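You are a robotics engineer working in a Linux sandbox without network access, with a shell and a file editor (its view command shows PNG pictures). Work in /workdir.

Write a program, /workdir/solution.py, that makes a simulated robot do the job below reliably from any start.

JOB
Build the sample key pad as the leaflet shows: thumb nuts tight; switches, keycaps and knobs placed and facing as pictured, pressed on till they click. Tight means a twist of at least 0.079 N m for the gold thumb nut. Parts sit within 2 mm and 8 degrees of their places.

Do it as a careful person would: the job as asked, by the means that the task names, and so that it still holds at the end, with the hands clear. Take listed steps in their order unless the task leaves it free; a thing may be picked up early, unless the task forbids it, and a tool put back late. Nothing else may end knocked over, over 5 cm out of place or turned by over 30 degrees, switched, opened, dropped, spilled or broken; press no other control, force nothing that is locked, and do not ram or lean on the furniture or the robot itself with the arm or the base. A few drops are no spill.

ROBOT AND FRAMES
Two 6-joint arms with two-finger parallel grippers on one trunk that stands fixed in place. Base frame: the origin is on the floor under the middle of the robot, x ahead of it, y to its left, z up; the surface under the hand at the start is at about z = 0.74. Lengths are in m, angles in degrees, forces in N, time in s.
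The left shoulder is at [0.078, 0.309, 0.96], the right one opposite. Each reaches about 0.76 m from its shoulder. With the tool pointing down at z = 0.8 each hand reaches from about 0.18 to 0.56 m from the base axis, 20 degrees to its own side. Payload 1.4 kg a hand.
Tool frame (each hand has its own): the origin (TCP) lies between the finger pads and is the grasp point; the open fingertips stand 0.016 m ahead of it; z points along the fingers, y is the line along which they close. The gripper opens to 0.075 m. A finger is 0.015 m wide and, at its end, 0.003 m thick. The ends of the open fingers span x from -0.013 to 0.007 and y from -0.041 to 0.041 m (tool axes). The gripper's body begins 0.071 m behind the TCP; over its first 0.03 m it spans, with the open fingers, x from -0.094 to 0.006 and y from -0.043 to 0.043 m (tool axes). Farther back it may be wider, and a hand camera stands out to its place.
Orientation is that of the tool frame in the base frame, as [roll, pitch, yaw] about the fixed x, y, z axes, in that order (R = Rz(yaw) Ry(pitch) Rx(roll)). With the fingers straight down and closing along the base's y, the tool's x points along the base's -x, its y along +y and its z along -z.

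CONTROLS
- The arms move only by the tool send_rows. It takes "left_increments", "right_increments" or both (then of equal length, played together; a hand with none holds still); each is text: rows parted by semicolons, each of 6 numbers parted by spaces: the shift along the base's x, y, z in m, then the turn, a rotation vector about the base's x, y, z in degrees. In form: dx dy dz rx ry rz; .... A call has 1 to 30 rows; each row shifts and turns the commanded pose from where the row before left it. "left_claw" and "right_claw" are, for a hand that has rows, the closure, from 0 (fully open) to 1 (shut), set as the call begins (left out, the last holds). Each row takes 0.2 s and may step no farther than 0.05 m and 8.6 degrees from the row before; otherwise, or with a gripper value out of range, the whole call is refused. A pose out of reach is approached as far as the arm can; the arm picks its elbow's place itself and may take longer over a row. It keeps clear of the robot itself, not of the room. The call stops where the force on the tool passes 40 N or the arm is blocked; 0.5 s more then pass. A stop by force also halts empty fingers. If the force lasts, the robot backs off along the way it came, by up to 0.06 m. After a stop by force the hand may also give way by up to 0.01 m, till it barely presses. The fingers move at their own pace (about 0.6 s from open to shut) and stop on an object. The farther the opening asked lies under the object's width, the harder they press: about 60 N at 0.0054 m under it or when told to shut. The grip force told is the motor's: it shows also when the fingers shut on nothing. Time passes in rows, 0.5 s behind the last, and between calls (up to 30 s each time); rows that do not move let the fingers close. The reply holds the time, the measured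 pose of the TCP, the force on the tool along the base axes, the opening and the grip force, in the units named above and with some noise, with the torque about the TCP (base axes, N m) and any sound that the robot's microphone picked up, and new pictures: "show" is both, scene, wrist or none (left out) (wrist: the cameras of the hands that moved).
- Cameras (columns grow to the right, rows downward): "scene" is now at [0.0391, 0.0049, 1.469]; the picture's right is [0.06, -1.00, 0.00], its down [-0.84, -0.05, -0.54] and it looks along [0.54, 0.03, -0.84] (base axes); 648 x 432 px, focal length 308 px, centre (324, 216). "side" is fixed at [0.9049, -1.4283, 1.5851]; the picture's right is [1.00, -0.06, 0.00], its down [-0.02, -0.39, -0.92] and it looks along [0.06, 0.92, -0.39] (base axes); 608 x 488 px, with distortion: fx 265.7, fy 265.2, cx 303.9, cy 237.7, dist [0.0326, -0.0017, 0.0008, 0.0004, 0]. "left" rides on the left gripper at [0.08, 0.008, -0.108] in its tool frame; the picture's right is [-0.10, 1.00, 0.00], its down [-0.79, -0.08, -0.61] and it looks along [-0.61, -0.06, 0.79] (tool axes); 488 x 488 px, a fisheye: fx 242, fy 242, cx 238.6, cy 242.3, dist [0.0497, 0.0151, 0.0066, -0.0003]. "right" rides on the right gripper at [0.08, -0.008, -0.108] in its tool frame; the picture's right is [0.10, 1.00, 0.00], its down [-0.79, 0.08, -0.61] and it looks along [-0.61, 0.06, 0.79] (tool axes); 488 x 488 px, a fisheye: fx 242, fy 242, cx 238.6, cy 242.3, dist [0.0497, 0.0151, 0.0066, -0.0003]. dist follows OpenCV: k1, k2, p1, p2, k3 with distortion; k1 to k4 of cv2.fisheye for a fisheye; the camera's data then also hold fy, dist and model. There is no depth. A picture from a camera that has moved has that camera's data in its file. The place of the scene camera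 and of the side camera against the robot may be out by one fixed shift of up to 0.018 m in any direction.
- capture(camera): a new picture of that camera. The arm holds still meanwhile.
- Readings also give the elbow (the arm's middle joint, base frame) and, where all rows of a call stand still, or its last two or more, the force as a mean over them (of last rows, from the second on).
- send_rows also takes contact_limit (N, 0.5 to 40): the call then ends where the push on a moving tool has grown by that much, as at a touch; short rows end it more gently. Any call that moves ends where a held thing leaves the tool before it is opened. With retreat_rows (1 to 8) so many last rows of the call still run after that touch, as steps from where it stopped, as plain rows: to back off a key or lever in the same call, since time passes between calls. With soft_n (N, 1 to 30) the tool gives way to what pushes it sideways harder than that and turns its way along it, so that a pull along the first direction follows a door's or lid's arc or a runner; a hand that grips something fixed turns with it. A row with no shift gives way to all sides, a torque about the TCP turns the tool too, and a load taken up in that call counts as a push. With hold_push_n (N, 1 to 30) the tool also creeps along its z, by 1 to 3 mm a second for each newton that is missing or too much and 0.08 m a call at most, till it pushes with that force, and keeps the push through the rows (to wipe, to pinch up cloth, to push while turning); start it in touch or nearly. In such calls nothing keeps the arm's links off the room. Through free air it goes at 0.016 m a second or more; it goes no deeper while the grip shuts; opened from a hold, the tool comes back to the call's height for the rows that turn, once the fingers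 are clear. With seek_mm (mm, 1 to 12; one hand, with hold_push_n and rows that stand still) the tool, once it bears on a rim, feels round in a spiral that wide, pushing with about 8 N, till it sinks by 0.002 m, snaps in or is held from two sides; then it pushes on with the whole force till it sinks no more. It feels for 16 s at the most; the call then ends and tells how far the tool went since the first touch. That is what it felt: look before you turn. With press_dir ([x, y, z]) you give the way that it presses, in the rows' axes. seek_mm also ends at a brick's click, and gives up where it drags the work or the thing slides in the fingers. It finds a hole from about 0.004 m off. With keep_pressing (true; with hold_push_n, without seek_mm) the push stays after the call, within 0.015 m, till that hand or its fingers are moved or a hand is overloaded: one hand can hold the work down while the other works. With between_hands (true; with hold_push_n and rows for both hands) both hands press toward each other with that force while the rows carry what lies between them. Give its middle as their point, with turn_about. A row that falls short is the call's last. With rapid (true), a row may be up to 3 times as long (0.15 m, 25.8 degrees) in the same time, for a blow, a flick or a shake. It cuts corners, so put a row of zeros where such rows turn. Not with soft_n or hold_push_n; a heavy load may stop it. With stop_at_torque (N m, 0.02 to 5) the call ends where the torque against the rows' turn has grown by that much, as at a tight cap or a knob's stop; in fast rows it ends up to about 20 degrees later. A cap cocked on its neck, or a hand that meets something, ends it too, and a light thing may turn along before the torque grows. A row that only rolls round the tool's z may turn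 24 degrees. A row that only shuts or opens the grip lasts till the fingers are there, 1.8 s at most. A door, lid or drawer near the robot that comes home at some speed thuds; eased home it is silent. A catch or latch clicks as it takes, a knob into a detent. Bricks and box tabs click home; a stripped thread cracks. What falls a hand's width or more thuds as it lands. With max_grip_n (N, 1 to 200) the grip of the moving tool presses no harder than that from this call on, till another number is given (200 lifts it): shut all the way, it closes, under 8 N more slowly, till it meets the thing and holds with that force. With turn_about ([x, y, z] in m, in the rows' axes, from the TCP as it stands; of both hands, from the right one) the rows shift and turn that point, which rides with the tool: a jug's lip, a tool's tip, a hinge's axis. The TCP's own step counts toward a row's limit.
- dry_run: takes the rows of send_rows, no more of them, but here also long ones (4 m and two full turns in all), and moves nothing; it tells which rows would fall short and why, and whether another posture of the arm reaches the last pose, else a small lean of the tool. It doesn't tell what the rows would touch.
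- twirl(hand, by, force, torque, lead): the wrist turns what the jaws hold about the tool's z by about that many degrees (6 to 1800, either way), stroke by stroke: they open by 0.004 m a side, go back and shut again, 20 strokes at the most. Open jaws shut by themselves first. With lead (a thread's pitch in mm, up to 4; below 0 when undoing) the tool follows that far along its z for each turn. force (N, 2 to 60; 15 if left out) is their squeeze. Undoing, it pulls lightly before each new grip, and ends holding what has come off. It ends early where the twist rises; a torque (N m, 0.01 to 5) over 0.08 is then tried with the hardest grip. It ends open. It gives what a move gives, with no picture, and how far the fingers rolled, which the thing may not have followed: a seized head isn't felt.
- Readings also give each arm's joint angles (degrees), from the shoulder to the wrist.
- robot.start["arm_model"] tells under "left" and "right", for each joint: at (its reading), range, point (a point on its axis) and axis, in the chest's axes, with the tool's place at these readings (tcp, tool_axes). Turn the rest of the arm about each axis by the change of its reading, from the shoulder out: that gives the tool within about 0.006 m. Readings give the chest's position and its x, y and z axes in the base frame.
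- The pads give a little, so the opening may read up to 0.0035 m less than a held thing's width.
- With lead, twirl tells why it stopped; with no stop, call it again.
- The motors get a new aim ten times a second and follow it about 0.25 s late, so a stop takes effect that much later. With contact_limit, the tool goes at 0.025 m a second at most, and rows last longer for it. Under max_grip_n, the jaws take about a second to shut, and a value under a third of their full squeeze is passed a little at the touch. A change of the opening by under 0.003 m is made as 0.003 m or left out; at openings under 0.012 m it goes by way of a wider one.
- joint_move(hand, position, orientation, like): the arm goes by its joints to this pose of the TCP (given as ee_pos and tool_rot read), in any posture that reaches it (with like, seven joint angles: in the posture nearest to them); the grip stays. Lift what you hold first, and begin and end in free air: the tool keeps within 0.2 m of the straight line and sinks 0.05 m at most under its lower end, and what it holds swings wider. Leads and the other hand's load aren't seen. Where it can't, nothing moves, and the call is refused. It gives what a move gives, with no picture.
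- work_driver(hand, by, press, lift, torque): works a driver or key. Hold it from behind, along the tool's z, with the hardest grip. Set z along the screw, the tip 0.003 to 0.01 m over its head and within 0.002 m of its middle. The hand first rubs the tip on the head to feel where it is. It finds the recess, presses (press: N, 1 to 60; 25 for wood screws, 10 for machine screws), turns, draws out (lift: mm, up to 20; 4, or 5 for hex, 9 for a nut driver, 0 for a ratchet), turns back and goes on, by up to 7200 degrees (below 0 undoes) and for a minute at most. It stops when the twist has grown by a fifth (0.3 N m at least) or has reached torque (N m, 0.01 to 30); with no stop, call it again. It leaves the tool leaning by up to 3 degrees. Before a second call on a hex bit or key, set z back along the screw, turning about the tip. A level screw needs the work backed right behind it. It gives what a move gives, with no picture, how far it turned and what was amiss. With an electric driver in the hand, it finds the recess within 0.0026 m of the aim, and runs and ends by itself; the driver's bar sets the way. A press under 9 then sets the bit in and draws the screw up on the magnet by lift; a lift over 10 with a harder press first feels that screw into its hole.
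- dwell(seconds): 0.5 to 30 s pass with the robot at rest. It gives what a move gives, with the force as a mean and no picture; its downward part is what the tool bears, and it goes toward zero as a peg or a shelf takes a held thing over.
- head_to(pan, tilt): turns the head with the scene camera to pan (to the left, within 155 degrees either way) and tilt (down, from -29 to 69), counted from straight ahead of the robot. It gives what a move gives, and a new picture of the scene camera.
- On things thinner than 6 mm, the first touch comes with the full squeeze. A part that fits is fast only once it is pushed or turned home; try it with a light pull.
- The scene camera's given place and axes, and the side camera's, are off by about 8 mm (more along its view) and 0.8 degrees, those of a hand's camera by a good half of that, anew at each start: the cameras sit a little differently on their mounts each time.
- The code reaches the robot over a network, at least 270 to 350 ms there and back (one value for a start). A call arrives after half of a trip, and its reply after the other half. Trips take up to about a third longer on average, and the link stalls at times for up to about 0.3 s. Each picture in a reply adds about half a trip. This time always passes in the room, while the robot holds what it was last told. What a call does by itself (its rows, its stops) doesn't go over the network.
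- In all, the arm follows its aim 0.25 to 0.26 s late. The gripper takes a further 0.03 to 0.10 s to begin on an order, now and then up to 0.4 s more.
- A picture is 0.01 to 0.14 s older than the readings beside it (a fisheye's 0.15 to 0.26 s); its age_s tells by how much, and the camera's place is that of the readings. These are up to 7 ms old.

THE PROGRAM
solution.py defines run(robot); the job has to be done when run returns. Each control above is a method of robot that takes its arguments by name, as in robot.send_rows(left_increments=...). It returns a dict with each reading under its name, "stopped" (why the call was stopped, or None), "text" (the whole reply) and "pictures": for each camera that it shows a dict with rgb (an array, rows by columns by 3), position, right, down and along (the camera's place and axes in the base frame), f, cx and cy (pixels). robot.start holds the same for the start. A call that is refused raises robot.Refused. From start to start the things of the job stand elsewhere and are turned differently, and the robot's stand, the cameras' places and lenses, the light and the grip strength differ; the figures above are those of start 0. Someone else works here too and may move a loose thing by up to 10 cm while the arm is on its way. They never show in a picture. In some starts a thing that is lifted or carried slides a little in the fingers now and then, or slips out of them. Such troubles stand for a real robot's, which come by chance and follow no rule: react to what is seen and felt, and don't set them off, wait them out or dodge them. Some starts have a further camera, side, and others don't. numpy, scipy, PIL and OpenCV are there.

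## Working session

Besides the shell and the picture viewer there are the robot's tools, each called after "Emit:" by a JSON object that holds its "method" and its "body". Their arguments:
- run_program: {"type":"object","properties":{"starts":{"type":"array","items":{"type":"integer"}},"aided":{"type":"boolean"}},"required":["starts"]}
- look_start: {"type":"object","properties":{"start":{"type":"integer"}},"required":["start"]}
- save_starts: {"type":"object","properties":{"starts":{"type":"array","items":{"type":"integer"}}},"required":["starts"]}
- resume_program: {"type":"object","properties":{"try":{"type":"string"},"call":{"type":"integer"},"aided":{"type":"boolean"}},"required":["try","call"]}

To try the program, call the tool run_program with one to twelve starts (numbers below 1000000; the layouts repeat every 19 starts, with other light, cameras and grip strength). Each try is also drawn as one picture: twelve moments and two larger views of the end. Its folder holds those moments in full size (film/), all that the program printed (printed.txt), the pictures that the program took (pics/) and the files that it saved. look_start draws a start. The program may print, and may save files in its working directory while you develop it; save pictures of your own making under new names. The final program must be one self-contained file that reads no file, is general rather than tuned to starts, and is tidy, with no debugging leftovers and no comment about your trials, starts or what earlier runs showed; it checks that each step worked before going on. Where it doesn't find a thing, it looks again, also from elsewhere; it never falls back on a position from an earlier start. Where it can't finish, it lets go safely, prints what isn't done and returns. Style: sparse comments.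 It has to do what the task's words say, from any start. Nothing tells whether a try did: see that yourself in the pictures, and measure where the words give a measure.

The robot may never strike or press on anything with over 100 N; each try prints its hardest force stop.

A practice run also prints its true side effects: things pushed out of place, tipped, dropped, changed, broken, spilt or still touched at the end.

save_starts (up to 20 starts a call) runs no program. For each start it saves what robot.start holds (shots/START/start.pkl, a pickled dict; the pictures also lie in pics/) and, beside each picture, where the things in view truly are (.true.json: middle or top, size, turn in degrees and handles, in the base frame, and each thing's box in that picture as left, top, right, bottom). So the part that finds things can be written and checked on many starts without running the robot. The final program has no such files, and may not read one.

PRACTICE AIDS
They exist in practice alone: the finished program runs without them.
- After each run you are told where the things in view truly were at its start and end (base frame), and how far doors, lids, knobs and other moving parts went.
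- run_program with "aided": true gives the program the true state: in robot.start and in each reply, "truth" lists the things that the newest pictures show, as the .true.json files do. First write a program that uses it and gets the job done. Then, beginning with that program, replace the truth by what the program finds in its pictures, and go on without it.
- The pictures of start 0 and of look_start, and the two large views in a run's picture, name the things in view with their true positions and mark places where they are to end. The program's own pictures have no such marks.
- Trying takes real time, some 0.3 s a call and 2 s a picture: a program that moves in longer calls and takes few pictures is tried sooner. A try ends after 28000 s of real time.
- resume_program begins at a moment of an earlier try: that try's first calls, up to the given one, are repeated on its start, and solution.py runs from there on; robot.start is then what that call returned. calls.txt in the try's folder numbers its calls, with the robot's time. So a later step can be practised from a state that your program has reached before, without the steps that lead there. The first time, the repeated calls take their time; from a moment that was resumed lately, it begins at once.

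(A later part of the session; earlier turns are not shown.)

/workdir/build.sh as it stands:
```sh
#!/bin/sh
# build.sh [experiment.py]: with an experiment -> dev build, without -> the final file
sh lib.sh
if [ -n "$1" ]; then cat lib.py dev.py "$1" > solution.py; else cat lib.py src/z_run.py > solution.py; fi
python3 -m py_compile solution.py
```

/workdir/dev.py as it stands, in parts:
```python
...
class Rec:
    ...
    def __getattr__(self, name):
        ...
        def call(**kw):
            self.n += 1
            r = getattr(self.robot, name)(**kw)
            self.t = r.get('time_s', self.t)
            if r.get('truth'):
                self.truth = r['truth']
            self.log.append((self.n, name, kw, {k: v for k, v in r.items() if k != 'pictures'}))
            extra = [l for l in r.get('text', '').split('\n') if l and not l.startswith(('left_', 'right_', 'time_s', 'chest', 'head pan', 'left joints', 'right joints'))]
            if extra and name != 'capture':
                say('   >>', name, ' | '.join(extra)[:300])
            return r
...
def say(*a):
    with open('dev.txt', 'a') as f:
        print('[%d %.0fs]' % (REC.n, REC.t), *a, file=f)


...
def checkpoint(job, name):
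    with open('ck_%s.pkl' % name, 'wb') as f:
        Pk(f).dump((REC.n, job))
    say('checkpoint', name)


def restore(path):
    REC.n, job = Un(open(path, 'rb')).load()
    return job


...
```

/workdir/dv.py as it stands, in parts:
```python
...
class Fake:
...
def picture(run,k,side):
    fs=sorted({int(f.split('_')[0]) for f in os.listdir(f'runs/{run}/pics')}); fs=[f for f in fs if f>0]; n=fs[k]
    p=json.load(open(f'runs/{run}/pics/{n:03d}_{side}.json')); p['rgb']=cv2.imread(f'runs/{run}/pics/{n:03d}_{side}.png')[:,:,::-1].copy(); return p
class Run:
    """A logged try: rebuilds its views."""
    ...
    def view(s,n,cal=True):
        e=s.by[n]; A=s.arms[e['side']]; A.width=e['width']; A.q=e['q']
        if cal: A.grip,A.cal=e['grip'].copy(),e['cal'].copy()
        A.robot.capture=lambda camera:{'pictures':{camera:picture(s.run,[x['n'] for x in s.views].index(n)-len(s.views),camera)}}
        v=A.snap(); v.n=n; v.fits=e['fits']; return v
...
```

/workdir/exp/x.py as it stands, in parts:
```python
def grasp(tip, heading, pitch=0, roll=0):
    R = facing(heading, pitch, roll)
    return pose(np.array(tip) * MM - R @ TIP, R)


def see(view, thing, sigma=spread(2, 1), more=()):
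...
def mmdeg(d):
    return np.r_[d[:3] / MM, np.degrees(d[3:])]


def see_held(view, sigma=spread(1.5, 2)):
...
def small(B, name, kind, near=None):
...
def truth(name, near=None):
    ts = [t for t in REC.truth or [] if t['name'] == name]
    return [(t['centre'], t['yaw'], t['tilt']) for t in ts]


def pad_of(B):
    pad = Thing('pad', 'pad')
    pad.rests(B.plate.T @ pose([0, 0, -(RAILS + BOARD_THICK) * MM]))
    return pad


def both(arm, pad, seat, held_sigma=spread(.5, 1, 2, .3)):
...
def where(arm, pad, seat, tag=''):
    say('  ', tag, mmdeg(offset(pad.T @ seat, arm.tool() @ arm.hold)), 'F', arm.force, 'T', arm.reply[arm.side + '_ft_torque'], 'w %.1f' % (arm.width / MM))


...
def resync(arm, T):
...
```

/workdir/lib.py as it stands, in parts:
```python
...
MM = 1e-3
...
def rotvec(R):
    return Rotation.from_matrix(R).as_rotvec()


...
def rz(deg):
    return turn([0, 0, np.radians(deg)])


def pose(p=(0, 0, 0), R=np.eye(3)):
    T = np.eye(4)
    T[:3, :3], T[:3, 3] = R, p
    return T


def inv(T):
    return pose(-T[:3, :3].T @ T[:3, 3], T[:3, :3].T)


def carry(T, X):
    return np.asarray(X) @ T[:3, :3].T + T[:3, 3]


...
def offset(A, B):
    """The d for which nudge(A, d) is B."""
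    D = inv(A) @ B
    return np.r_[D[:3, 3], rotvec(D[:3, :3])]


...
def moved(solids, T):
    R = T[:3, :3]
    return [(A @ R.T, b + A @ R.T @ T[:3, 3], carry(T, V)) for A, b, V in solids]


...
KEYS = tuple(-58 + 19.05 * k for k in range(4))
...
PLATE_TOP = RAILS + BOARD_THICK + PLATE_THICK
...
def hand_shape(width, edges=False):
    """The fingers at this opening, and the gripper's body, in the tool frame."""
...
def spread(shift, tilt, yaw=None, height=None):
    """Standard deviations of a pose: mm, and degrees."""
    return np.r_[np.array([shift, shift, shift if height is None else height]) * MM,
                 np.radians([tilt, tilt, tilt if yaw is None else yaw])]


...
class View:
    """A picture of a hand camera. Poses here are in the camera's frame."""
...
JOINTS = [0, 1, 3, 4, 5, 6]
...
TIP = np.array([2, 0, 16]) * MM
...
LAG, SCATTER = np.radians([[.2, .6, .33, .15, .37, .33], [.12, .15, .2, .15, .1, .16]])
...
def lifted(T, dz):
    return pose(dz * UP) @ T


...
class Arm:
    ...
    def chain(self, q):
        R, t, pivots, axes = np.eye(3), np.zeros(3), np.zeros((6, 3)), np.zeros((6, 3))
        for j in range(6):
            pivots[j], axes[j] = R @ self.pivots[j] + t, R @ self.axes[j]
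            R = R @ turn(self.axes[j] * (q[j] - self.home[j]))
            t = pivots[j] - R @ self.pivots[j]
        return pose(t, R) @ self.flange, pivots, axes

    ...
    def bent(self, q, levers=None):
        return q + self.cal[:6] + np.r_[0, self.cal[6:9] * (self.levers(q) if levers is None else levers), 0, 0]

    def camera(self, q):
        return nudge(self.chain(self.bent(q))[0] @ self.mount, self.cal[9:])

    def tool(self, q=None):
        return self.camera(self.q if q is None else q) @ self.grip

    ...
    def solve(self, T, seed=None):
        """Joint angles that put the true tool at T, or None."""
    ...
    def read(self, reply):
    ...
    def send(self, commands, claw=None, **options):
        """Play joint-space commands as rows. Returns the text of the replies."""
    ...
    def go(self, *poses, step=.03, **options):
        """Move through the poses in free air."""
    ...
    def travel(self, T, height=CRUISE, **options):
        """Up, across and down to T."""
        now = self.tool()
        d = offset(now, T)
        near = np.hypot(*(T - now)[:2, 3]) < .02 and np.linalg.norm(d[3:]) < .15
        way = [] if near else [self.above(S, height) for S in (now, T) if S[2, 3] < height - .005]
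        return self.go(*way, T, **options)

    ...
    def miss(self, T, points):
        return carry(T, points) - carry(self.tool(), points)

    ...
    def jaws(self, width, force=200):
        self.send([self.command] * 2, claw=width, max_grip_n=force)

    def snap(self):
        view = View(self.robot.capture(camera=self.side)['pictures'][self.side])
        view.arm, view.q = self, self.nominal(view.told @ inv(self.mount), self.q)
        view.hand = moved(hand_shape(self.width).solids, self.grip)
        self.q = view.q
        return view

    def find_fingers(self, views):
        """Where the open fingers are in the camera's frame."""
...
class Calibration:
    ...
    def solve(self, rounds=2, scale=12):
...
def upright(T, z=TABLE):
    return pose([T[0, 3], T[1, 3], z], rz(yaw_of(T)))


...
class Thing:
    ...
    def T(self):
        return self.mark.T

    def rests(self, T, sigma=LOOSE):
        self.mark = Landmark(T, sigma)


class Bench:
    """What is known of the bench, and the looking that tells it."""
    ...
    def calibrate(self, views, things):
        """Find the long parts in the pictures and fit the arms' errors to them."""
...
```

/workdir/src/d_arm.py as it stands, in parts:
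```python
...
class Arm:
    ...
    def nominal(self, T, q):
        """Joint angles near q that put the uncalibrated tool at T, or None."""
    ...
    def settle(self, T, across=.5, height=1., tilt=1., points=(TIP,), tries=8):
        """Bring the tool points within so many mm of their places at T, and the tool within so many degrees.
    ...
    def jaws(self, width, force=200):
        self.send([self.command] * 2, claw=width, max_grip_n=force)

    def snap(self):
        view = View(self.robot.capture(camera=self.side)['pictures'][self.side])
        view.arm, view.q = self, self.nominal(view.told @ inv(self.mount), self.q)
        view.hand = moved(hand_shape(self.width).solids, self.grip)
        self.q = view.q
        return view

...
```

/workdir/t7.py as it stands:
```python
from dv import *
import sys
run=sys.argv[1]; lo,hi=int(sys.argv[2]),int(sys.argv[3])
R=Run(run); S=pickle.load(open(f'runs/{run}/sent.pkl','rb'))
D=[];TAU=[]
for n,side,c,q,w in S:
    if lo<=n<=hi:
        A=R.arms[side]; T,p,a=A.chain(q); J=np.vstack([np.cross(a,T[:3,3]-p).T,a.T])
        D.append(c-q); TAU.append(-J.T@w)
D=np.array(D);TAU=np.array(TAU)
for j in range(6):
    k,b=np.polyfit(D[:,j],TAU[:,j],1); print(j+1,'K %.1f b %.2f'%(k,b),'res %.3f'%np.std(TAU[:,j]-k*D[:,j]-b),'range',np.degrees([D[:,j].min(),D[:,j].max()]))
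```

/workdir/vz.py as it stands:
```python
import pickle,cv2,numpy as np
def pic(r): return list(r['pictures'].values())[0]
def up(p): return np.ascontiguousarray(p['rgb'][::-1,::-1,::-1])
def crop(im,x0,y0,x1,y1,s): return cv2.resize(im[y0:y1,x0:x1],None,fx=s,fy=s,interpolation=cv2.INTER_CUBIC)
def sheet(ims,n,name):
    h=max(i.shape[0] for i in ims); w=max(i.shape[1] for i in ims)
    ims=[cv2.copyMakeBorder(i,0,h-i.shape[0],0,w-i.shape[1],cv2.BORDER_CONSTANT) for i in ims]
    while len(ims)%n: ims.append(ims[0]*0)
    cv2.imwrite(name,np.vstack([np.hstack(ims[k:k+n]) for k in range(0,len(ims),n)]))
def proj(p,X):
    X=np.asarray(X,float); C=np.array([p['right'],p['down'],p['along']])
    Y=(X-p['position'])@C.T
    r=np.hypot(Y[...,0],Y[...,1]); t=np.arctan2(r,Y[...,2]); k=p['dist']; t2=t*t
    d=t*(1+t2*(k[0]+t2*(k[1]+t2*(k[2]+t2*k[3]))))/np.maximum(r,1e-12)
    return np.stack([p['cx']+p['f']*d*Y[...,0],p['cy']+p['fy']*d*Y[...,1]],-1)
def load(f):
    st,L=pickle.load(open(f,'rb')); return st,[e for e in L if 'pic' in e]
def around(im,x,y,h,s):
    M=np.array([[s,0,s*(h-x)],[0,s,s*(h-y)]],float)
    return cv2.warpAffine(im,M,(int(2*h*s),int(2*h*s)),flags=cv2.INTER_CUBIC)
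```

```bash
cd /workdir && export OMP_NUM_THREADS=1 OPENBLAS_NUM_THREADS=1 && python3 t7.py 019_start0 210 223; python3 - <<'E'
from dv import *
run='019_start0'
R=Run(run); S=pickle.load(open(f'runs/{run}/sent.pkl','rb'))
for n,side,c,q,w in S[-10:]:
    A=R.arms[side]; T,p,a=A.chain(q); J=np.vstack([np.cross(a,T[:3,3]-p).T,a.T])
    print(n,np.degrees(c-q),-J.T@w,w)
print(np.degrees(q)); print(J)
print([l for l in R.log if l[1]=='joint_move'][0][2:])
E
cat runs/019_start0/calls.txt | tail -22 | cut -c1-150
```

```text
1 K -27.7 b -0.19 res 0.315 range [-0.21 -0.03]
2 K 74.7 b 0.32 res 0.470 range [-0.8   4.27]
3 K 67.6 b 0.36 res 0.533 range [-0.98  1.71]
4 K 9.6 b 0.05 res 0.253 range [-5.38 -0.08]
5 K -16.9 b -0.12 res 0.086 range [-0.64 -0.01]
6 K 5.7 b -0.01 res 0.041 range [-0.56 -0.15]
212 [-0.21  0.53  0.68 -0.25 -0.43 -0.56] [ 0.22  0.18 -0.04 -0.16 -0.08 -0.04] [ 0.1  -0.6   0.7  -0.02  0.01 -0.04]
213 [-0.06  0.55  0.46 -0.59 -0.02 -0.22] [-0.15  1.69  1.17  0.19 -0.04  0.01] [ 0.5   1.4   3.6  -0.01 -0.02 -0.01]
214 [-0.03  1.17  0.49 -1.07 -0.01 -0.26] [-0.16  2.    0.97 -0.23 -0.01 -0.04] [-0.3   0.3   5.   -0.01  0.03 -0.02]
215 [-0.1   1.64  0.79 -1.88 -0.02 -0.25] [-0.08  2.41  1.1  -0.33 -0.02 -0.04] [-0.3   0.    6.1   0.02  0.06 -0.02]
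216 [-0.07  2.17  0.96 -2.54 -0.07 -0.28] [ 0.03  3.24  1.68 -0.24 -0.15 -0.05] [ 0.3   0.5   7.9  -0.02  0.02 -0.05]
217 [-0.05  2.68  1.2  -3.27 -0.07 -0.27] [-0.03  4.48  2.76  0.12 -0.19  0.04] [ 1.4   2.2  10.2  -0.03  0.04 -0.01]
218 [-0.05  3.21  1.35 -3.95 -0.07 -0.27] [-0.35  4.9   2.38 -0.52 -0.12 -0.02] [-0.5   0.6  12.2  -0.03  0.02  0.03]
219 [-0.09  3.73  1.54 -4.67 -0.12 -0.24] [-0.11  4.88  1.91 -1.03 -0.2  -0.09] [-1.1  -1.1  13.   -0.07  0.05 -0.01]
220 [-0.17  4.27  1.71 -5.38 -0.2  -0.33] [-0.87  5.49  2.2  -1.09  0.06 -0.12] [-2.6  -0.2  14.5  -0.06  0.04  0.02]
222 [-0.18 -0.8  -0.98 -0.08 -0.15 -0.15] [ 0.4  -0.46 -0.44 -0.18 -0.13  0.  ] [ 0.3  -1.2  -0.8  -0.01  0.01 -0.01]
[ 57.94  51.44  70.59  61.65  88.42 -34.93]
[[-0.34 -0.08 -0.17 -0.13  0.14 -0.04]
 [ 0.24 -0.13 -0.27 -0.2  -0.09 -0.  ]
 [ 0.   -0.39 -0.19  0.05  0.02  0.  ]
 [ 0.   -0.85 -0.85 -0.85 -0.53 -0.06]
 [ 0.    0.53  0.53  0.53 -0.85 -0.04]
 [ 1.    0.   -0.    0.    0.06 -1.  ]]
({'hand': 'right', 'position': [0.3006, 0.0447, 0.8052], 'orientation': [177.16, -1.26, -87.37], 'like': [57.9, 51.8, 0.0, 70.2, 60.6, 88.4, -34.8]}, {'stopped': None, 'text': 'time_s: 408.3\nleft_ee_pos: [0.2521, 0.4079, 0.9716]\nleft_tool_rot: [-177.0, -3.3, -158.1]\nleft_ft_force: [0.3, 1.2, 0.2]\nleft_ft_torque: [0.01, 0.0, 0.01]\nleft_width: 0.0602\nleft_grip_force: 0.0\nleft_joint angles: [-29.7, 1.6, 0.0, 105.6, 76.5, 87.5, -7.8]\nleft_elbow: [0.084, 0.3141, 1.2241]\nright_ee_pos: [0.3015, 0.0453, 0.8079]\nright_tool_rot: [177.9, -1.4, -87.5]\nright_ft_force: [-0.4, -0.9, 0.6]\nright_ft_torque: [0.01, -0.03, -0.01]\nright_width: 0.0295\nright_grip_force: 0.1\nright_joint angles: [58.1, 51.5, 0.0, 70.1, 60.7, 89.1, -34.4]\nright_elbow: [0.18, -0.1081, 1.1239]\nchest position: [-0.0, 0.0001, 0.9601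]\nchest axes: [[1.0, 0.0, 0.0], [0.0, 1.0, 0.0], [0.0, 0.0, 1.0]]\nhead pan, tilt: [3.3, 57.2]', 'time_s': 408.3, 'left_ee_pos': [0.2521, 0.4079, 0.9716], 'left_tool_rot': [-177.0, -3.3, -158.1], 'left_ft_force': [0.3, 1.2, 0.2], 'left_ft_torque': [0.01, 0.0, 0.01], 'left_width': 0.0602, 'left_grip_force': 0.0, 'left_joint angles': [-29.7, 1.6, 0.0, 105.6, 76.5, 87.5, -7.8], 'left_elbow': [0.084, 0.3141, 1.2241], 'right_ee_pos': [0.3015, 0.0453, 0.8079], 'right_tool_rot': [177.9, -1.4, -87.5], 'right_ft_force': [-0.4, -0.9, 0.6], 'right_ft_torque': [0.01, -0.03, -0.01], 'right_width': 0.0295, 'right_grip_force': 0.1, 'right_joint angles': [58.1, 51.5, 0.0, 70.1, 60.7, 89.1, -34.4], 'right_elbow': [0.18, -0.1081, 1.1239], 'chest position': [-0.0, 0.0001, 0.9601], 'chest axes': [[1.0, 0.0, 0.0], [0.0, 1.0, 0.0], [0.0, 0.0, 1.0]], 'head pan, tilt': [3.3, 57.2], 'truth': [{'name': 'key pad base', 'centre': [0.292, 0.028, 0.755], 'size': [0.189, 0.049, 0.03], 'yaw': -90.0, 'tilt': 0, 'foot_top_z': [0.74, 0.77]}, {'name': 'key pad board', 'centre': [0.292, 0.028, 0.766], 'size': [0.186, 0.044, 0.02], 'yaw': -90.0, 'tilt': 0, 'foot_top_z': [0.756, 0.776]}, {'name': 'switch plate', 'centre': [0.291, 0.028, 0.76], 'size': [0.188, 0.046, 0.005], 'yaw': -90.0, 'tilt': 0, 'foot_top_z': [0.758, 0.763]}, {'name': 'gold thumb nut', 'centre': [0.418, -0.159, 0.747], 'size': [0.014, 0.014, 0.015], 'yaw': 106.0, 'tilt': 0, 'foot_top_z': [0.74, 0.755]}, {'name': 'plain silver knob', 'centre': [0.54, -0.168, 0.748], 'size': [0.018, 0.018, 0.016], 'yaw': -33.0, 'tilt': 0, 'foot_top_z': [0.74, 0.756]}, {'name': 'gold thumb nut', 'centre': [0.605, -0.203, 0.747], 'size': [0.014, 0.014, 0.015], 'yaw': -24.0, 'tilt': 0, 'foot_top_z': [0.74, 0.755]}, {'name': 'plain silver knob', 'centre': [0.396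, -0.222, 0.748], 'size': [0.018, 0.018, 0.016], 'yaw': -45.0, 'tilt': 0, 'foot_top_z': [0.74, 0.756]}, {'name': 'red key switch', 'centre': [0.69, -0.264, 0.748], 'size': [0.016, 0.016, 0.015], 'yaw': -80.0, 'tilt': 0, 'foot_top_z': [0.74, 0.755]}, {'name': 'brown key switch', 'centre': [0.584, -0.06, 0.748], 'size': [0.016, 0.016, 0.015], 'yaw': 172.0, 'tilt': 0, 'foot_top_z': [0.74, 0.755]}, {'name': 'blue key switch', 'centre': [0.291, 0.047, 0.769], 'size': [0.016, 0.016, 0.015], 'yaw': 85.0, 'tilt': 22, 'foot_top_z': [0.758, 0.779]}, {'name': 'yellow key switch', 'centre': [0.682, -0.153, 0.748], 'size': [0.016, 0.016, 0.015], 'yaw': 113.0, 'tilt': 0, 'foot_top_z': [0.74, 0.755]}, {'name': 'white back keycap', 'centre': [0.667, 0.056, 0.745], 'size': [0.018, 0.018, 0.01], 'yaw': 68.0, 'tilt': 0, 'foot_top_z': [0.74, 0.75]}, {'name': 'green play keycap', 'centre': [0.518, 0.192, 0.745], 'size': [0.018, 0.018, 0.01], 'yaw': -55.0, 'tilt': 0, 'foot_top_z': [0.74, 0.75]}, {'name': 'orange pause keycap', 'centre': [0.607, 0.101, 0.745], 'size': [0.018, 0.018, 0.01], 'yaw': -157.0, 'tilt': 0, 'foot_top_z': [0.74, 0.75]}, {'name': 'grey skip keycap', 'centre': [0.485, -0.274, 0.745], 'size': [0.018, 0.018, 0.01], 'yaw': 59.0, 'tilt': 0, 'foot_top_z': [0.74, 0.75]}]})
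202 383.5 s send_rows
203 383.9 s capture
204 386.2 s send_rows
205 403.9 s send_rows
206 404.3 s capture
207 406.0 s send_rows
208 407.1 s send_rows
209 408.3 s joint_move
210 409.7 s send_rows
211 410.1 s capture
212 412.5 s send_rows
213 414.0 s send_rows
214 415.5 s send_rows
215 417.0 s send_rows
216 418.5 s send_rows
217 420.0 s send_rows
218 421.5 s send_rows
219 422.9 s send_rows
220 424.5 s send_rows
221 424.8 s capture
222 426.5 s send_rows
223 426.9 s capture
```

```bash
cd /workdir
cat >> exp/h2.py <<'E'


STIFF = np.array([80., 80, 80, 10, 10, 10])


def jac(arm, p):
    _, pivots, axes = arm.chain(arm.bent(arm.q))
    return np.vstack([np.cross(axes, p - pivots).T, axes.T])


def drop(arm, depth, force=2):
    lever = jac(arm, carry(arm.tool(), TIP))[2, 1]
    goal = arm.command.copy()
    goal[1] = arm.q[1] + LAG[1] - depth / lever - force * lever / STIFF[1]
    arm.send([arm.command + s * (goal - arm.command) for s in (.33, .67, 1, 1)])


def press(arm, force, point, T=None):
    q = arm.q if T is None else arm.solve(T)
    dq = jac(arm, carry(arm.tool(), point))[2] * -force / STIFF
    goal = q + dq + LAG * np.array([0, 1, 1, 0, 0, 0]) * np.sign(dq)
    return arm.send([arm.command + s * (goal - arm.command) for s in (.25, .5, .75, 1, 1, 1)])


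def pick2(arm, thing, G, opening):
    arm.travel(lifted(thing.T @ G, .025), claw=opening)
    see(arm.snap(), thing, spread(6, .3, 5, 1))
    T = thing.T @ G
    for k in range(4):
        arm.go(lifted(T, .012), T, step=.004)
        if k == 0:
            see(arm.snap(), thing, spread(1.5, .3, 3, .7))
            T = thing.T @ G
        m = arm.miss(T, [TIP])[0] / MM
        say('at grasp', m, arm.force)
        if abs(m[2]) < .9 and np.hypot(*m[:2]) < 2.5:
            break
    arm.jaws(0)
    say('gripped', arm.width, arm.reply[arm.side + '_grip_force'], arm.miss(T, [TIP]) / MM, arm.force)
    arm.held, arm.hold = thing, inv(arm.tool()) @ thing.T
    arm.hold[1, 3] = 0
    say('hold', mmdeg(offset(inv(G), arm.hold)))
    arm.go(lifted(T, .03), step=.01)
    see_held(arm.snap(), spread(1.5, 1, 3, .4))
    say('hold', mmdeg(offset(inv(G), arm.hold)))


def trial(arm, pad, seat, rim, n, forces, name, radius=1.):
    rng = np.random.default_rng(1)
    def goal(dx=0, dy=0, dz=0):
        return pad.T @ seat @ pose(np.array([dx, dy, dz]) * MM) @ inv(arm.hold)
    def off():
        return mmdeg(offset(pad.T @ seat, arm.tool() @ arm.hold))
    arm.travel(goal(dz=rim + 10), height=.82)
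    both(arm, pad, seat)
    arm.go(goal(dz=rim + 3), step=.004)
    both(arm, pad, seat)
    for k in range(n):
        dx, dy = rng.normal(size=2) * radius
        arm.go(goal(dx, dy, rim + 9), goal(dx, dy, rim + 1.5), step=.003)
        a = off()
        drop(arm, 4 * MM)
        b = off()
        say('peck', a[[0, 1, 2, 5]], b[[0, 1, 2, 5]], 'F %.1f' % arm.force[2])
        if k == n // 2:
            both(arm, pad, seat)
    for k in range(12):
        arm.go(goal(0, 0, rim + 9), goal(0, 0, rim + 1.5), step=.003)
        a = off()
        drop(arm, 4 * MM)
        b = off()
        say('last', a[[0, 1, 2, 5]], b[[0, 1, 2, 5]], 'F %.1f' % arm.force[2])
        if b[2] < rim - .8:
            break
    both(arm, pad, seat)
    for f in forces:
        text = press(arm, f, arm.hold[:3, 3])
        where(arm, pad, seat, 'push %s' % f)
        if 'click' in text:
            break
    press(arm, 1, arm.hold[:3, 3])
    both(arm, pad, seat)
    say(truth(name), truth('switch plate'))


def let_go(arm, opening):
    arm.jaws(opening)
    arm.held = None
    arm.go(lifted(arm.tool(), .03), step=.008)
E
cat > exp/e1.py <<'E'


def main(robot):
    B = restore('/workdir/runs/015_start0/ck_right.pkl')
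    arm, pad = B.arms[1], pad_of(B)
    resync(arm, lifted(arm.tool(), .01))
    t = small(B, 'blue key switch', 'switch')
    pick2(arm, t, grasp([0, 0, 6.8], 0), .03)
    seat = pose(np.array([KEYS[2], 0, PLATE_TOP - 4]) * MM, rz(180))
    trial(arm, pad, seat, 4, 14, (5, 8, 11, 14, 18, 22, 26, 30, 34), 'blue key switch')
    let_go(arm, .025)
    arm.snap()
    say(truth('blue key switch'))
    checkpoint((B, pad), 'sw')
E
cat exp/h1.py exp/h2.py exp/e1.py > exp/x.py && sh build.sh exp/x.py
```

```text
(no output)
```

Emit:
{"method": "resume_program", "body": {"try": "015_start0", "call": 189, "aided": true}}

```text
start 0: the program ran to its end; ended at 478 s after 59 calls; force stops 0; side effects: none; picture: runs/020_start0/film.png
truly, at the start (base frame, m): key pad base middle [0.454, 0.014, 0.755], turned -9.0 degrees; key pad board middle [0.417, 0.297, 0.752], turned -115.0 degrees; switch plate middle [0.582, 0.289, 0.758], turned -89.0 degrees; gold thumb nut middle [0.418, -0.159, 0.747], turned 106.0 degrees; plain silver knob middle [0.54, -0.168, 0.748], turned -33.0 degrees; gold thumb nut middle [0.605, -0.203, 0.747], turned -24.0 degrees; plain silver knob middle [0.396, -0.222, 0.748], turned -45.0 degrees; red key switch middle [0.69, -0.264, 0.748], turned -80.0 degrees; brown key switch middle [0.584, -0.06, 0.748], turned 172.0 degrees; blue key switch middle [0.351, -0.207, 0.748], turned 69.0 degrees; yellow key switch middle [0.682, -0.153, 0.748], turned 113.0 degrees; white back keycap middle [0.667, 0.056, 0.745], turned 68.0 degrees; green play keycap middle [0.518, 0.192, 0.745], turned -55.0 degrees; orange pause keycap middle [0.607, 0.101, 0.745], turned -157.0 degrees; grey skip keycap middle [0.485, -0.274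, 0.745], turned 59.0 degrees; corroded grey battery middle [0.61, -0.46, 0.766], turned -90.0 degrees
truly, at the end (base frame, m): key pad base middle [0.292, 0.028, 0.755], turned -90.0 degrees; key pad board middle [0.292, 0.028, 0.766], turned -90.0 degrees; switch plate middle [0.291, 0.028, 0.76], turned -90.0 degrees; gold thumb nut middle [0.418, -0.159, 0.747], turned 106.0 degrees; plain silver knob middle [0.54, -0.168, 0.748], turned -33.0 degrees; gold thumb nut middle [0.605, -0.203, 0.747], turned -24.0 degrees; plain silver knob middle [0.396, -0.222, 0.748], turned -45.0 degrees; red key switch middle [0.69, -0.264, 0.748], turned -80.0 degrees; brown key switch middle [0.584, -0.06, 0.748], turned 172.0 degrees; blue key switch middle [0.291, 0.047, 0.767], turned 90.0 degrees; yellow key switch middle [0.682, -0.153, 0.748], turned 113.0 degrees; white back keycap middle [0.667, 0.056, 0.745], turned 68.0 degrees; green play keycap middle [0.518, 0.192, 0.745], turned -55.0 degrees; orange pause keycap middle [0.607, 0.101, 0.745], turned -157.0 degrees; grey skip keycap middle [0.485, -0.274, 0.745], turned 59.0 degrees
calls 248 pictures 9 sim 477.7 real 216
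```

```bash
cd /workdir && cat runs/020_start0/dev.txt | cut -c1-200
```

```text
[190 365s] resync [ 0.23 -0.65 -0.47  0.11 -0.07  0.1 ]
[192 369s] see blue key switch q 0.61 n 161 moved [-4.12  3.32  0.38  0.03 -0.05 -1.14]
[194 372s] see blue key switch q 0.64 n 178 moved [ 0.68  0.15 -1.15  0.12  0.04  1.08]
[194 372s] at grasp [2.65 1.2  0.3 ] [-0.2  0.4  0.4]
[195 376s] at grasp [1.28 0.47 0.35] [-0.1 -0.3  0. ]
[196 377s] gripped 0.0145 60.0 [[3.   1.09 1.89]] [ 0.5 -0.2  1. ]
[196 377s] hold [ 2.11  0.    1.92 -0.43 -0.2  -0.13]
[198 379s] held blue key switch q 0.72 n 122 moved [-1.25  0.03 -0.07  0.23 -0.25 -0.1 ]
[198 379s] hold [ 0.86  0.04  1.84 -0.2  -0.45 -0.23]
[200 383s] held blue key switch q 0.65 n 122 moved [-0.11 -0.05 -0.01  0.22  0.09 -0.16]
[200 383s] see pad q 0.75 n 701 moved [ 0.26 -1.24 -0.01 -0.99  0.03 -0.06]
[200 383s]    part off seat [-0.55  2.36 12.99 -0.61  0.41 -0.07]
[202 385s] held blue key switch q 0.63 n 122 moved [-0.04  0.02  0.1  -0.02 -0.04  0.06]
[202 385s] see pad q 0.73 n 675 moved [ 1.11  0.84  0.64 -0.89 -0.25 -0.09]
[202 385s]    part off seat [ 2.29  2.93  7.19 -0.74 -0.55  0.09]
[204 390s] peck [-0.96  2.56  4.62 -0.06] [-0.82  3.38  3.1   0.04] F 4.2
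[206 394s] peck [-1.68 -2.22  6.48  0.1 ] [-2.77 -1.38  3.41  0.09] F 3.5
[208 398s] peck [ 1.89  0.27  6.08 -0.08] [-0.84  2.49 -0.04 -0.07] F 2.8
[210 403s] peck [-1.6   0.81  5.79  0.13] [-2.27  0.79  0.06  0.2 ] F 0.6
[212 407s] peck [-1.05  1.06  2.28  0.12] [-1.56  1.36  0.17 -0.11] F 2.6
[214 412s] peck [-2.06  1.32  3.95 -0.08] [-2.2   1.13  0.02  0.  ] F 3.5
[216 416s] peck [-1.19  0.56  4.1   0.11] [-2.03  0.72 -0.15  0.07] F 3.2
[218 421s] peck [-0.2   1.13  5.7  -0.17] [-1.49  1.83 -0.18 -0.08] F 4.4
[219 421s] held blue key switch q 0.63 n 122 moved [-0.02  0.03  0.08  0.19 -0.14 -0.04]
[219 421s] see pad q 0.58 n 602 moved [ 0.51 -0.91  0.13 -0.38 -0.47  0.32]
[219 421s]    part off seat [ 0.14  0.48  0.31  0.16 -0.44 -0.46]
[221 426s] peck [-1.72 -0.12  4.43  0.21] [-2.11  0.09  3.36  0.29] F 3.6
[223 430s] peck [-0.76  0.45  3.9  -0.2 ] [-1.51  0.62  0.14 -0.18] F 2.1
[225 434s] peck [-2.45  1.46  4.23  0.06] [-0.85  1.22  0.33  0.18] F 0.8
[227 439s] peck [-1.36  1.99  3.67 -0.09] [-1.38  1.46  0.37 -0.15] F 2.6
[229 443s] peck [-1.86 -3.39  6.77  0.14] [-3.38 -2.23  3.85  0.2 ] F 2.8
[231 447s] peck [ 0.14 -0.16  4.82  0.08] [-0.46  0.3   0.5  -0.09] F 2.2
[233 452s] last [-0.17 -0.07  6.81  0.01] [-1.56  0.16  0.34 -0.04] F 2.3
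[234 452s] held blue key switch q 0.63 n 122 moved [-0.01  0.06  0.07  0.25 -0.1  -0.08]
[234 452s] see pad q 0.61 n 607 moved [ 0.16  0.52 -0.41  1.35  0.38 -0.21]
[234 452s]    part off seat [-0.02  0.29  0.87  2.05  0.53  0.1 ]
[235 455s]    push 5 [-0.68  0.66  0.02  2.02  0.6   0.15] F [-0.8 -0.7  4.9] T [0.04, -0.05, 0.01] w 14.5
[236 457s]    push 8 [-0.51  1.   -0.41  2.15  0.7   0.11] F [ 0.7 -0.9  9.4] T [0.0, -0.01, -0.01] w 14.5
[237 459s]    push 11 [-0.45  1.04 -0.82  2.2   0.81  0.17] F [-0.5 -0.8 12.5] T [0.04, -0.01, 0.0] w 14.5
[238 461s]    push 14 [-0.88  0.63 -1.13  2.29  0.89  0.12] F [-0.6  0.5 15.7] T [0.02, -0.03, 0.02] w 14.5
[239 463s]    push 18 [-0.99  0.82 -1.63  2.3   0.9   0.12] F [ 0.   1.2 19.4] T [0.04, 0.01, 0.03] w 14.5
[240 465s]    push 22 [-0.91  1.18 -1.95  2.38  0.96  0.09] F [-0.3 -0.1 23.7] T [-0.01, -0.04, 0.03] w 14.5
[241 467s]    push 26 [-1.12  1.57 -2.56  2.43  1.04  0.15] F [-0.7  0.3 27.8] T [0.02, -0.02, -0.03] w 14.5
[242 469s]    >> send_rows heard: snap
[242 469s]    push 30 [-2.93  3.89 -7.24  2.67  1.53  0.1 ] F [-1.9 -1.  31.3] T [0.3, -0.38, -0.02] w 14.5
[243 472s]    >> send_rows heard: pop | stops so far: 1 | stopped in row 6 (right hand): the arm was blocked (hand on something outside); the commanded pose is now the measured one
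[243 472s]    push 34 [-1.16  2.13  0.42  1.98  1.25 -0.04] F [0.3 0.7 4.2] T [0.03, -0.05, 0.01] w 14.5
[244 474s]    >> send_rows stops so far: 1
[245 474s] held blue key switch q 0.62 n 122 moved [-0.02  0.02  0.06  0.11  0.16  0.11]
[245 474s] see pad q 0.71 n 677 moved [-1.11 -2.24 -0.79 -3.65  0.43 -0.08]
[245 474s]    part off seat [-0.04  0.36  1.15 -1.55  1.38  0.1 ]
[245 474s] [([0.291, 0.047, 0.767], 90.0, 3)] [([0.291, 0.028, 0.76], -90.0, 0)]
[246 476s]    >> send_rows stops so far: 1
[247 478s]    >> send_rows stops so far: 1
[248 478s] [([0.291, 0.047, 0.767], 90.0, 0)]
[248 478s] checkpoint sw
```

```bash
cd /workdir && export OMP_NUM_THREADS=1 OPENBLAS_NUM_THREADS=1 && python3 - <<'E'
from dv import *
for run in ('020_start0','018_start0'):
  R=Run(run); S={s[0]:s for s in pickle.load(open(f'runs/{run}/sent.pkl','rb'))}
  for e in R.views:
    if e['n']-1 in S:
        A=R.arms[e['side']]; q=S[e['n']-1][3]
        d=offset(A.chain(q)[0],A.chain(e['q'])[0]); print(e['n'],d[:3]*1e3,np.degrees(d[3:]),np.degrees(e['q']-q))
p=R.start['pictures']['right']; print({k:v for k,v in p.items() if k!='rgb'})
p=picture('020_start0',-1,'right'); print({k:v for k,v in p.items() if k!='rgb'})
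for s in ('left','right'): print(R.arms[s].mount[:3,3]*1e3, np.degrees(rotvec(R.arms[s].mount[:3,:3])))
print(R.start['arm_model']['right'])
E
```

```text
192 [-1.26  0.02 -0.48] [-0.13 -0.14 -0.04] [ 0.07  0.07 -0.28  0.22 -0.19  0.03]
194 [-1.31 -0.08 -0.15] [-0.06 -0.1  -0.02] [ 0.1   0.1  -0.25  0.13 -0.12  0.08]
198 [-1.45  0.07 -0.5 ] [-0.09 -0.14 -0.06] [ 0.12  0.05 -0.26  0.18 -0.17  0.06]
200 [-1.86  0.55 -0.25] [-0.06 -0.16 -0.08] [ 0.14  0.16 -0.39  0.13 -0.15  0.06]
202 [-1.5   0.01 -0.29] [-0.07 -0.18 -0.06] [ 0.05  0.15 -0.38  0.12 -0.16 -0.  ]
219 [-1.18 -0.56 -0.44] [-0.03 -0.18  0.01] [-0.02  0.15 -0.4   0.13 -0.13 -0.01]
234 [-1.2  -0.16 -0.22] [-0.07 -0.16 -0.02] [ 0.01  0.15 -0.36  0.12 -0.16 -0.  ]
245 [-1.51 -0.28 -0.47] [-0.04 -0.17 -0.02] [ 0.03  0.18 -0.48  0.18 -0.13  0.02]
248 [-1.71 -0.21 -0.22] [-0.04 -0.2  -0.03] [ 0.05  0.22 -0.49  0.12 -0.16  0.02]
191 [-1.24  0.1  -0.22] [-0.11 -0.12 -0.02] [ 0.09  0.09 -0.24  0.15 -0.16  0.07]
193 [-1.17 -0.22  0.18] [-0.08 -0.15  0.02] [ 0.04  0.14 -0.22  0.04 -0.17  0.06]
195 [-1.    0.13 -0.15] [-0.09 -0.06 -0.04] [ 0.09  0.08 -0.2   0.15 -0.11  0.05]
197 [-1.07  0.   -0.07] [-0.1  -0.1   0.01] [ 0.06  0.1  -0.22  0.12 -0.14  0.07]
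199 [-1.11  0.08 -0.1 ] [-0.07 -0.08 -0.02] [ 0.1   0.09 -0.2   0.1  -0.11  0.08]
201 [-1.34 -0.49 -0.39] [-0.03 -0.17  0.03] [-0.    0.17 -0.43  0.14 -0.12  0.02]
203 [-1.53  0.02 -0.32] [-0.05 -0.2  -0.01] [ 0.05  0.13 -0.35  0.09 -0.16  0.04]
215 [-1.25 -0.38  0.02] [-0.09 -0.15 -0.01] [-0.01  0.21 -0.42  0.13 -0.16 -0.02]
226 [-1.14 -0.06 -0.2 ] [-0.07 -0.18 -0.01] [ 0.02  0.1  -0.27  0.06 -0.15  0.01]
234 [-1.27 -0.08 -0.18] [-0.08 -0.19 -0.01] [ 0.02  0.13 -0.32  0.08 -0.18  0.01]
247 [-1.35 -0.24 -0.16] [-0.06 -0.19  0.  ] [ 0.01  0.15 -0.35  0.08 -0.16  0.02]
252 [-1.33 -0.12 -0.17] [-0.1  -0.18 -0.03] [ 0.02  0.16 -0.37  0.12 -0.18 -0.02]
{'position': array([ 0.24, -0.23,  1.1 ]), 'right': array([-0.1 ,  1.  ,  0.01]), 'down': array([0.79, 0.07, 0.61]), 'along': array([ 0.61,  0.07, -0.79]), 'f': 242.0, 'cx': 238.6, 'cy': 242.3, 'fy': 242.0, 'dist': array([ 0.05,  0.02,  0.01, -0.  ]), 'model': 'fisheye', 'age_s': 0.235}
{'position': [0.3181, -0.0301, 0.9134], 'right': [-0.9841, -0.1498, 0.0952], 'down': [-0.0702, 0.8213, 0.5662], 'along': [-0.163, 0.5505, -0.8188], 'f': 242.0, 'cx': 238.6, 'cy': 242.3, 'fy': 242.0, 'dist': [0.0497, 0.0151, 0.0066, -0.0003], 'model': 'fisheye', 'age_s': 0.227}
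[  79.14    7.57 -108.22] [-28.4  -31.27  91.81]
[  80.41   -7.13 -108.43] [-30.48 -27.63  81.15]
{'at': [13.28, 9.38, 0.0, 91.49, 79.22, 89.55, 13.24], 'range': [[-148.0, 173.0], [-88.0, 118.0], [0.0, 0.0], [2.0, 175.0], [-88.0, 88.0], [2.0, 178.0], [-118.0, 118.0]], 'point': [[0.06, -0.3, -0.0409], [0.0795, -0.2954, 0.0], [0.0795, -0.2954, 0.0], [0.1213, -0.2855, 0.2605], [0.3665, -0.2276, 0.2732], [0.4048, -0.2186, 0.1991], [0.3663, -0.2274, 0.1639]], 'axis': [[0.0, 0.0, 1.0], [-0.2297, 0.9733, 0.0], [0.0, 0.0, 0.0], [-0.2297, 0.9733, 0.0], [-0.2297, 0.9733, 0.0], [-0.9733, -0.2297, 0.0017], [-0.0035, 0.0073, -1.0]], 'slides': [False, False, False, False, False, False, False], 'tcp': [0.3218, -0.2265, 0.033], 'tool_axes': [[-1.0, -0.0006, 0.0035], [-0.0006, 1.0, 0.0073], [-0.0035, 0.0073, -1.0]]}
```

```bash
cd /workdir && export OMP_NUM_THREADS=1 OPENBLAS_NUM_THREADS=1 && python3 - <<'E'
from dv import *
def TT(r,s): return pose(r[s+'_ee_pos'],Rotation.from_euler('xyz',r[s+'_tool_rot'],degrees=True).as_matrix())
for run in ('015_start0','012_start0','008_start8'):
  try: R=Run(run)
  except Exception as e: print(run,e); continue
  L={l[0]:l for l in R.log}
  for s in ('left','right'):
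    M=inv(TT(R.start,s))@View(R.start['pictures'][s]).told; A=R.arms[s]
    print(run,s,'start',M[:3,3]*1e3,np.degrees(rotvec(M[:3,:3])),A.mount[:3,3]*1e3, offset(A.chain(np.radians(R.start[s+' joint angles' if False else s+'_joint angles'])[JOINTS])[0],TT(R.start,s))[:3]*1e3)
  for k,e in enumerate(R.views[:12]):
    if e['n']-1 in L and L[e['n']-1][1]=='send_rows':
        s=e['side']; r=L[e['n']-1][3]; A=R.arms[s]; told=View(picture(run,k-len(R.views),s)).told
        M=inv(TT(r,s))@told; F=A.chain(np.radians(r[s+'_joint angles'])[JOINTS])[0]
        print(e['n'],s,M[:3,3]*1e3,np.degrees(rotvec(M[:3,:3])),'fk->ee',offset(F,TT(r,s))[:3]*1e3,np.degrees(offset(F,TT(r,s))[3:]))
E
```

```text
015_start0 left start [  79.09    7.68 -108.24] [-28.36 -31.28  91.86] [  79.14    7.57 -108.22] [-0.08 -0.09 -0.4 ]
015_start0 right start [  80.48   -7.24 -108.37] [-30.54 -27.62  81.13] [  80.41   -7.13 -108.43] [-0.3  -0.21 -0.13]
169 right [  79.89   -7.25 -108.47] [-30.52 -27.65  81.11] fk->ee [-0.29  0.04 -0.05] [ 0.03 -0.1  -0.01]
171 right [  80.07   -7.39 -108.52] [-30.52 -27.68  81.17] fk->ee [-0.16  0.4   0.25] [-0.06  0.   -0.1 ]
173 right [  79.75   -7.16 -108.57] [-30.51 -27.65  81.13] fk->ee [0.54 0.3  0.27] [-0.03  0.09 -0.03]
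175 right [  79.49   -7.79 -108.69] [-30.67 -27.62  81.18] fk->ee [0.13 0.24 0.54] [0.01 0.02 0.02]
177 right [  79.88   -7.27 -108.39] [-30.63 -27.65  81.17] fk->ee [ 0.21 -0.09  0.17] [-0.03  0.03 -0.01]
179 right [  79.95   -7.5  -108.22] [-30.53 -27.59  81.24] fk->ee [0.24 0.14 0.23] [ 0.05  0.   -0.11]
181 right [  80.29   -7.39 -108.6 ] [-30.56 -27.66  81.1 ] fk->ee [-0.49  0.05 -0.01] [-0.01 -0.01  0.04]
183 right [  79.54   -7.08 -108.59] [-30.58 -27.64  81.11] fk->ee [ 0.08 -0.21  0.43] [ 0.01 -0.01 -0.01]
185 right [  79.12   -8.26 -108.47] [-30.6  -27.76  81.15] fk->ee [ 0.58  0.08 -0.17] [-0.    0.02 -0.01]
187 right [  79.14   -7.39 -108.34] [-30.62 -27.67  81.23] fk->ee [ 0.29  0.16 -0.01] [-0.    0.02 -0.13]
189 right [  79.5    -8.12 -108.86] [-30.67 -27.81  81.08] fk->ee [-0.16 -0.19  0.09] [ 0.1  -0.   -0.01]
191 right [  79.91   -6.93 -108.59] [-30.55 -27.64  81.15] fk->ee [-0.14 -0.33  0.  ] [ 0.02 -0.07 -0.  ]
012_start0 left start [  79.09    7.68 -108.24] [-28.36 -31.28  91.86] [  79.14    7.57 -108.22] [-0.08 -0.09 -0.4 ]
012_start0 right start [  80.48   -7.24 -108.37] [-30.54 -27.62  81.13] [  80.41   -7.13 -108.43] [-0.3  -0.21 -0.13]
008_start8 left start [  80.26    7.68 -108.18] [-28.5  -31.33  91.72] [  80.19    7.7  -108.24] [ 0.05 -0.04 -0.14]
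008_start8 right start [  79.36   -7.76 -107.95] [-30.62 -27.7   81.11] [  79.18   -7.6  -108.1 ] [-0.36  0.41 -0.33]
3 left [  80.12    7.33 -108.01] [-28.47 -31.29  91.71] fk->ee [0.02 0.17 0.16] [0. 0. 0.]
5 left [  80.25    7.34 -108.08] [-28.45 -31.37  91.78] fk->ee [-0.06  0.09  0.13] [-0.03  0.07 -0.05]
7 left [  79.32    7.59 -107.96] [-28.44 -31.36  91.77] fk->ee [ 0.5   0.1  -0.24] [ 0.    0.02 -0.  ]
9 left [  80.19    7.26 -108.18] [-28.36 -31.35  91.79] fk->ee [-0.   -0.1   0.17] [-0.02 -0.02  0.06]
11 left [  79.17    7.39 -108.16] [-28.5  -31.37  91.71] fk->ee [0.14 0.11 0.07] [0.01 0.02 0.01]
13 left [  79.13    7.01 -107.99] [-28.36 -31.33  91.78] fk->ee [0.3  0.28 0.2 ] [0.   0.01 0.  ]
15 left [  80.16    7.35 -107.91] [-28.54 -31.27  91.77] fk->ee [0.09 0.15 0.02] [0.06 0.02 0.05]
17 left [  79.95    7.37 -107.84] [-28.45 -31.28  91.78] fk->ee [-0.3   0.25 -0.45] [-0.   -0.05 -0.06]
20 right [  79.6    -7.37 -108.57] [-30.66 -27.61  81.07] fk->ee [-0.52  0.47 -0.22] [-0.  -0.1  0. ]
22 right [  79.01   -7.77 -108.5 ] [-30.57 -27.72  81.05] fk->ee [0.27 0.32 0.39] [-0.01  0.04  0.07]
24 right [  79.64   -7.88 -108.58] [-30.55 -27.75  81.09] fk->ee [-0.11 -0.19  0.31] [-0.03  0.05  0.  ]
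26 right [  79.05   -7.78 -107.95] [-30.58 -27.6   81.09] fk->ee [ 0.27 -0.17  0.  ] [ 0.05 -0.02 -0.  ]
```

```bash
cd /workdir && export OMP_NUM_THREADS=1 OPENBLAS_NUM_THREADS=1 && cat > t8.py <<'E'
from dv import *
import copy
for run in ('012_start0','008_start15','008_start2'):
  R=Run(run); L={l[0]:l for l in R.log}
  for mode in ('told','read'):
    B=Bench(Fake(R.start)); A=B.arms[0]; views=[]
    for k,e in enumerate(R.views):
        if e['side']=='left' and e['n']<30 and L[e['n']-1][1]=='send_rows':
            A.read(L[e['n']-1][3]); q=A.q.copy(); A.robot.capture=lambda camera:{'pictures':{camera:picture(run,k-len(R.views),camera)}}
            v=A.snap()
            if mode=='read': v.q=q
            views.append(v)
    A.find_fingers(views[:6]); B.calibrate(views,B.long); B.calibration.solve(4)
    errs=[]
    for arm,q,lev,mark,seen,w in B.calibration.sightings:
        errs.append(offset(mark.T,arm.camera(q)@seen)[:3]*1e3)
    print(run,mode,len(views),len(errs),'misfit %.2f med %.2f'%(np.mean(B.calibration.misfit),np.median(B.calibration.misfit)),'rms',np.std(errs,0),np.median(np.abs(errs),0))
E
python3 t8.py
```

```text
numpy/_core/fromnumeric.py:3860: RuntimeWarning: Mean of empty slice.
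  return _methods._mean(a, axis=axis, dtype=dtype,
numpy/_core/_methods.py:144: RuntimeWarning: invalid value encountered in scalar divide
  ret = ret.dtype.type(ret / rcount)
Traceback (most recent call last):
  File "/workdir/t8.py", line 13, in <module>
    A.find_fingers(views[:6]); B.calibrate(views,B.long); B.calibration.solve(4)
    ~~~~~~~~~~~~~~^^^^^^^^^^^
  File "/workdir/lib.py", line 655, in find_fingers
    self.grip = nudge(inv(self.mount), np.median(good, 0))
                ~~~~~^^^^^^^^^^^^^^^^^^^^^^^^^^^^^^^^^^^^^
  File "/workdir/lib.py", line 51, in nudge
    return T @ pose(d[:3], turn(d[3:]))
                    ~^^^^
IndexError: invalid index to scalar variable.
```

```bash
cd /workdir && export OMP_NUM_THREADS=1 OPENBLAS_NUM_THREADS=1 && python3 - <<'E'
import pickle,glob
for f in sorted(glob.glob('runs/*/log.pkl')):
    try:
        st,L,V=pickle.load(open(f,'rb')); print(f,len(V),V[0]['n'] if V else None,V[-1]['n'] if V else None)
    except Exception as e: print(f,'x')
E
```

```text
runs/002_start0/log.pkl x
runs/003_start0/log.pkl x
runs/003_start7/log.pkl x
runs/004_start18/log.pkl x
runs/004_start9/log.pkl x
runs/006_start3/log.pkl x
runs/007_start18/log.pkl x
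runs/008_start0/log.pkl 16 3 34
runs/008_start15/log.pkl 16 3 34
runs/008_start2/log.pkl 16 3 34
runs/008_start8/log.pkl 16 3 34
runs/009_start0/log.pkl 27 3 88
runs/010_start0/log.pkl 0 None None
runs/011_start0/log.pkl 0 None None
runs/012_start0/log.pkl 0 None None
runs/013_start0/log.pkl 34 3 140
runs/014_start0/log.pkl 7 142 166
runs/015_start0/log.pkl 22 169 214
runs/016_start0/log.pkl 9 217 301
runs/017_start0/log.pkl 33 191 260
runs/018_start0/log.pkl 12 191 252
runs/019_start0/log.pkl 4 206 223
runs/020_start0/log.pkl 9 192 248
```

```bash
cd /workdir && export OMP_NUM_THREADS=1 OPENBLAS_NUM_THREADS=1 && sed -i "s/'012_start0','008_start15','008_start2'/'013_start0','009_start0','008_start15','008_start2'/" t8.py && python3 t8.py
```

```text
013_start0 told 14 26 misfit 133.65 med 5.79 rms [1.67 5.68 3.88] [0.48 0.48 0.58]
013_start0 read 14 26 misfit 155.28 med 4.38 rms [1.78 6.39 3.85] [0.5  0.32 0.36]
009_start0 told 14 26 misfit 157.36 med 5.44 rms [1.9  6.25 4.17] [0.54 0.4  0.76]
009_start0 read 14 26 misfit 173.24 med 4.49 rms [1.93 6.97 3.85] [0.63 0.34 0.51]
008_start15 told 8 17 misfit 11.60 med 6.28 rms [1.5  1.06 1.57] [0.49 0.48 0.57]
008_start15 read 8 17 misfit 24.09 med 4.91 rms [1.38 1.12 2.23] [0.47 0.65 0.82]
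008_start2 told 8 19 misfit 9.05 med 4.20 rms [1.55 1.32 1.57] [0.54 0.54 0.5 ]
008_start2 read 8 19 misfit 9.18 med 5.40 rms [1.58 1.32 1.59] [0.57 0.4  0.58]
```

```bash
cd /workdir && python3 - <<'E'
s=open('src/d_arm.py').read()
s=s.replace("""        view.arm, view.q = self, self.nominal(view.told @ inv(self.mount), self.q)
        view.hand = moved(hand_shape(self.width).solids, self.grip)
        self.q = view.q
""","""        view.arm, view.q = self, self.q
        view.hand = moved(hand_shape(self.width).solids, self.grip)
""")
s=s.replace("self.send([self.command] * 2, claw=width, max_grip_n=force)","self.send([self.q] * 2, claw=width, max_grip_n=force)")
open('src/d_arm.py','w').write(s)
s=open('dev.py').read()
s=s.replace("if l and not l.startswith(('left_',","if l and not l.startswith(('stops so far', 'left_',")
open('dev.py','w').write(s)
s=open('exp/h2.py').read()
s=s.replace("if 'click' in text:","if 'heard' in text:")
open('exp/h2.py','w').write(s)
E
cat > exp/e1.py <<'E'


def main(robot):
    B, pad = restore('/workdir/runs/020_start0/ck_sw.pkl')
    arm = B.arms[1]
    pad.rests(upright(pad.T, pad.T[2, 3]))
    seat = pose(np.array([KEYS[2], 0, PLATE_TOP - 4]) * MM, rz(180))
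    G = grasp([0, 0, 10.8], 0)
    arm.go(lifted(pad.T @ seat @ G, .012), claw=.007)
    see(arm.snap(), pad, spread(2, .3, 1, 1))
    top = pad.T @ seat @ G
    arm.settle(lifted(top, .006), 1, 2)
    arm.go(lifted(top, -.002), step=.003)
    say(arm.miss(top, [TIP]) / MM, arm.force)
    arm.snap()
    for f in (5, 8, 11, 14, 17, 20, 23, 26, 29, 32):
        text = press(arm, f, TIP)
        say(f, arm.miss(top, [TIP]) / MM, arm.force, arm.reply['right_ft_torque'])
        if 'heard' in text:
            break
    press(arm, 1, TIP)
    say(arm.miss(top, [TIP]) / MM, arm.force)
    arm.go(lifted(top, .025))
    arm.snap()
    say(truth('blue key switch'), truth('switch plate'))
    checkpoint((B, pad), 'sw')
    t = small(B, 'grey skip keycap', 'cap')
    pick2(arm, t, grasp([0, 0, 3.5], 0), .03)
    seat = pose(np.array([KEYS[2], 0, PLATE_TOP - 5 + 11]) * MM, rz(180))
    trial(arm, pad, seat, 3.7, 14, (5, 8, 11, 14, 18, 22, 26, 30), 'grey skip keycap')
    let_go(arm, .025)
    arm.snap()
    say(truth('grey skip keycap'))
    checkpoint((B, pad), 'cap')
E
cat exp/h1.py exp/h2.py exp/e1.py > exp/x.py && sh build.sh exp/x.py
```

```text
(no output)
```

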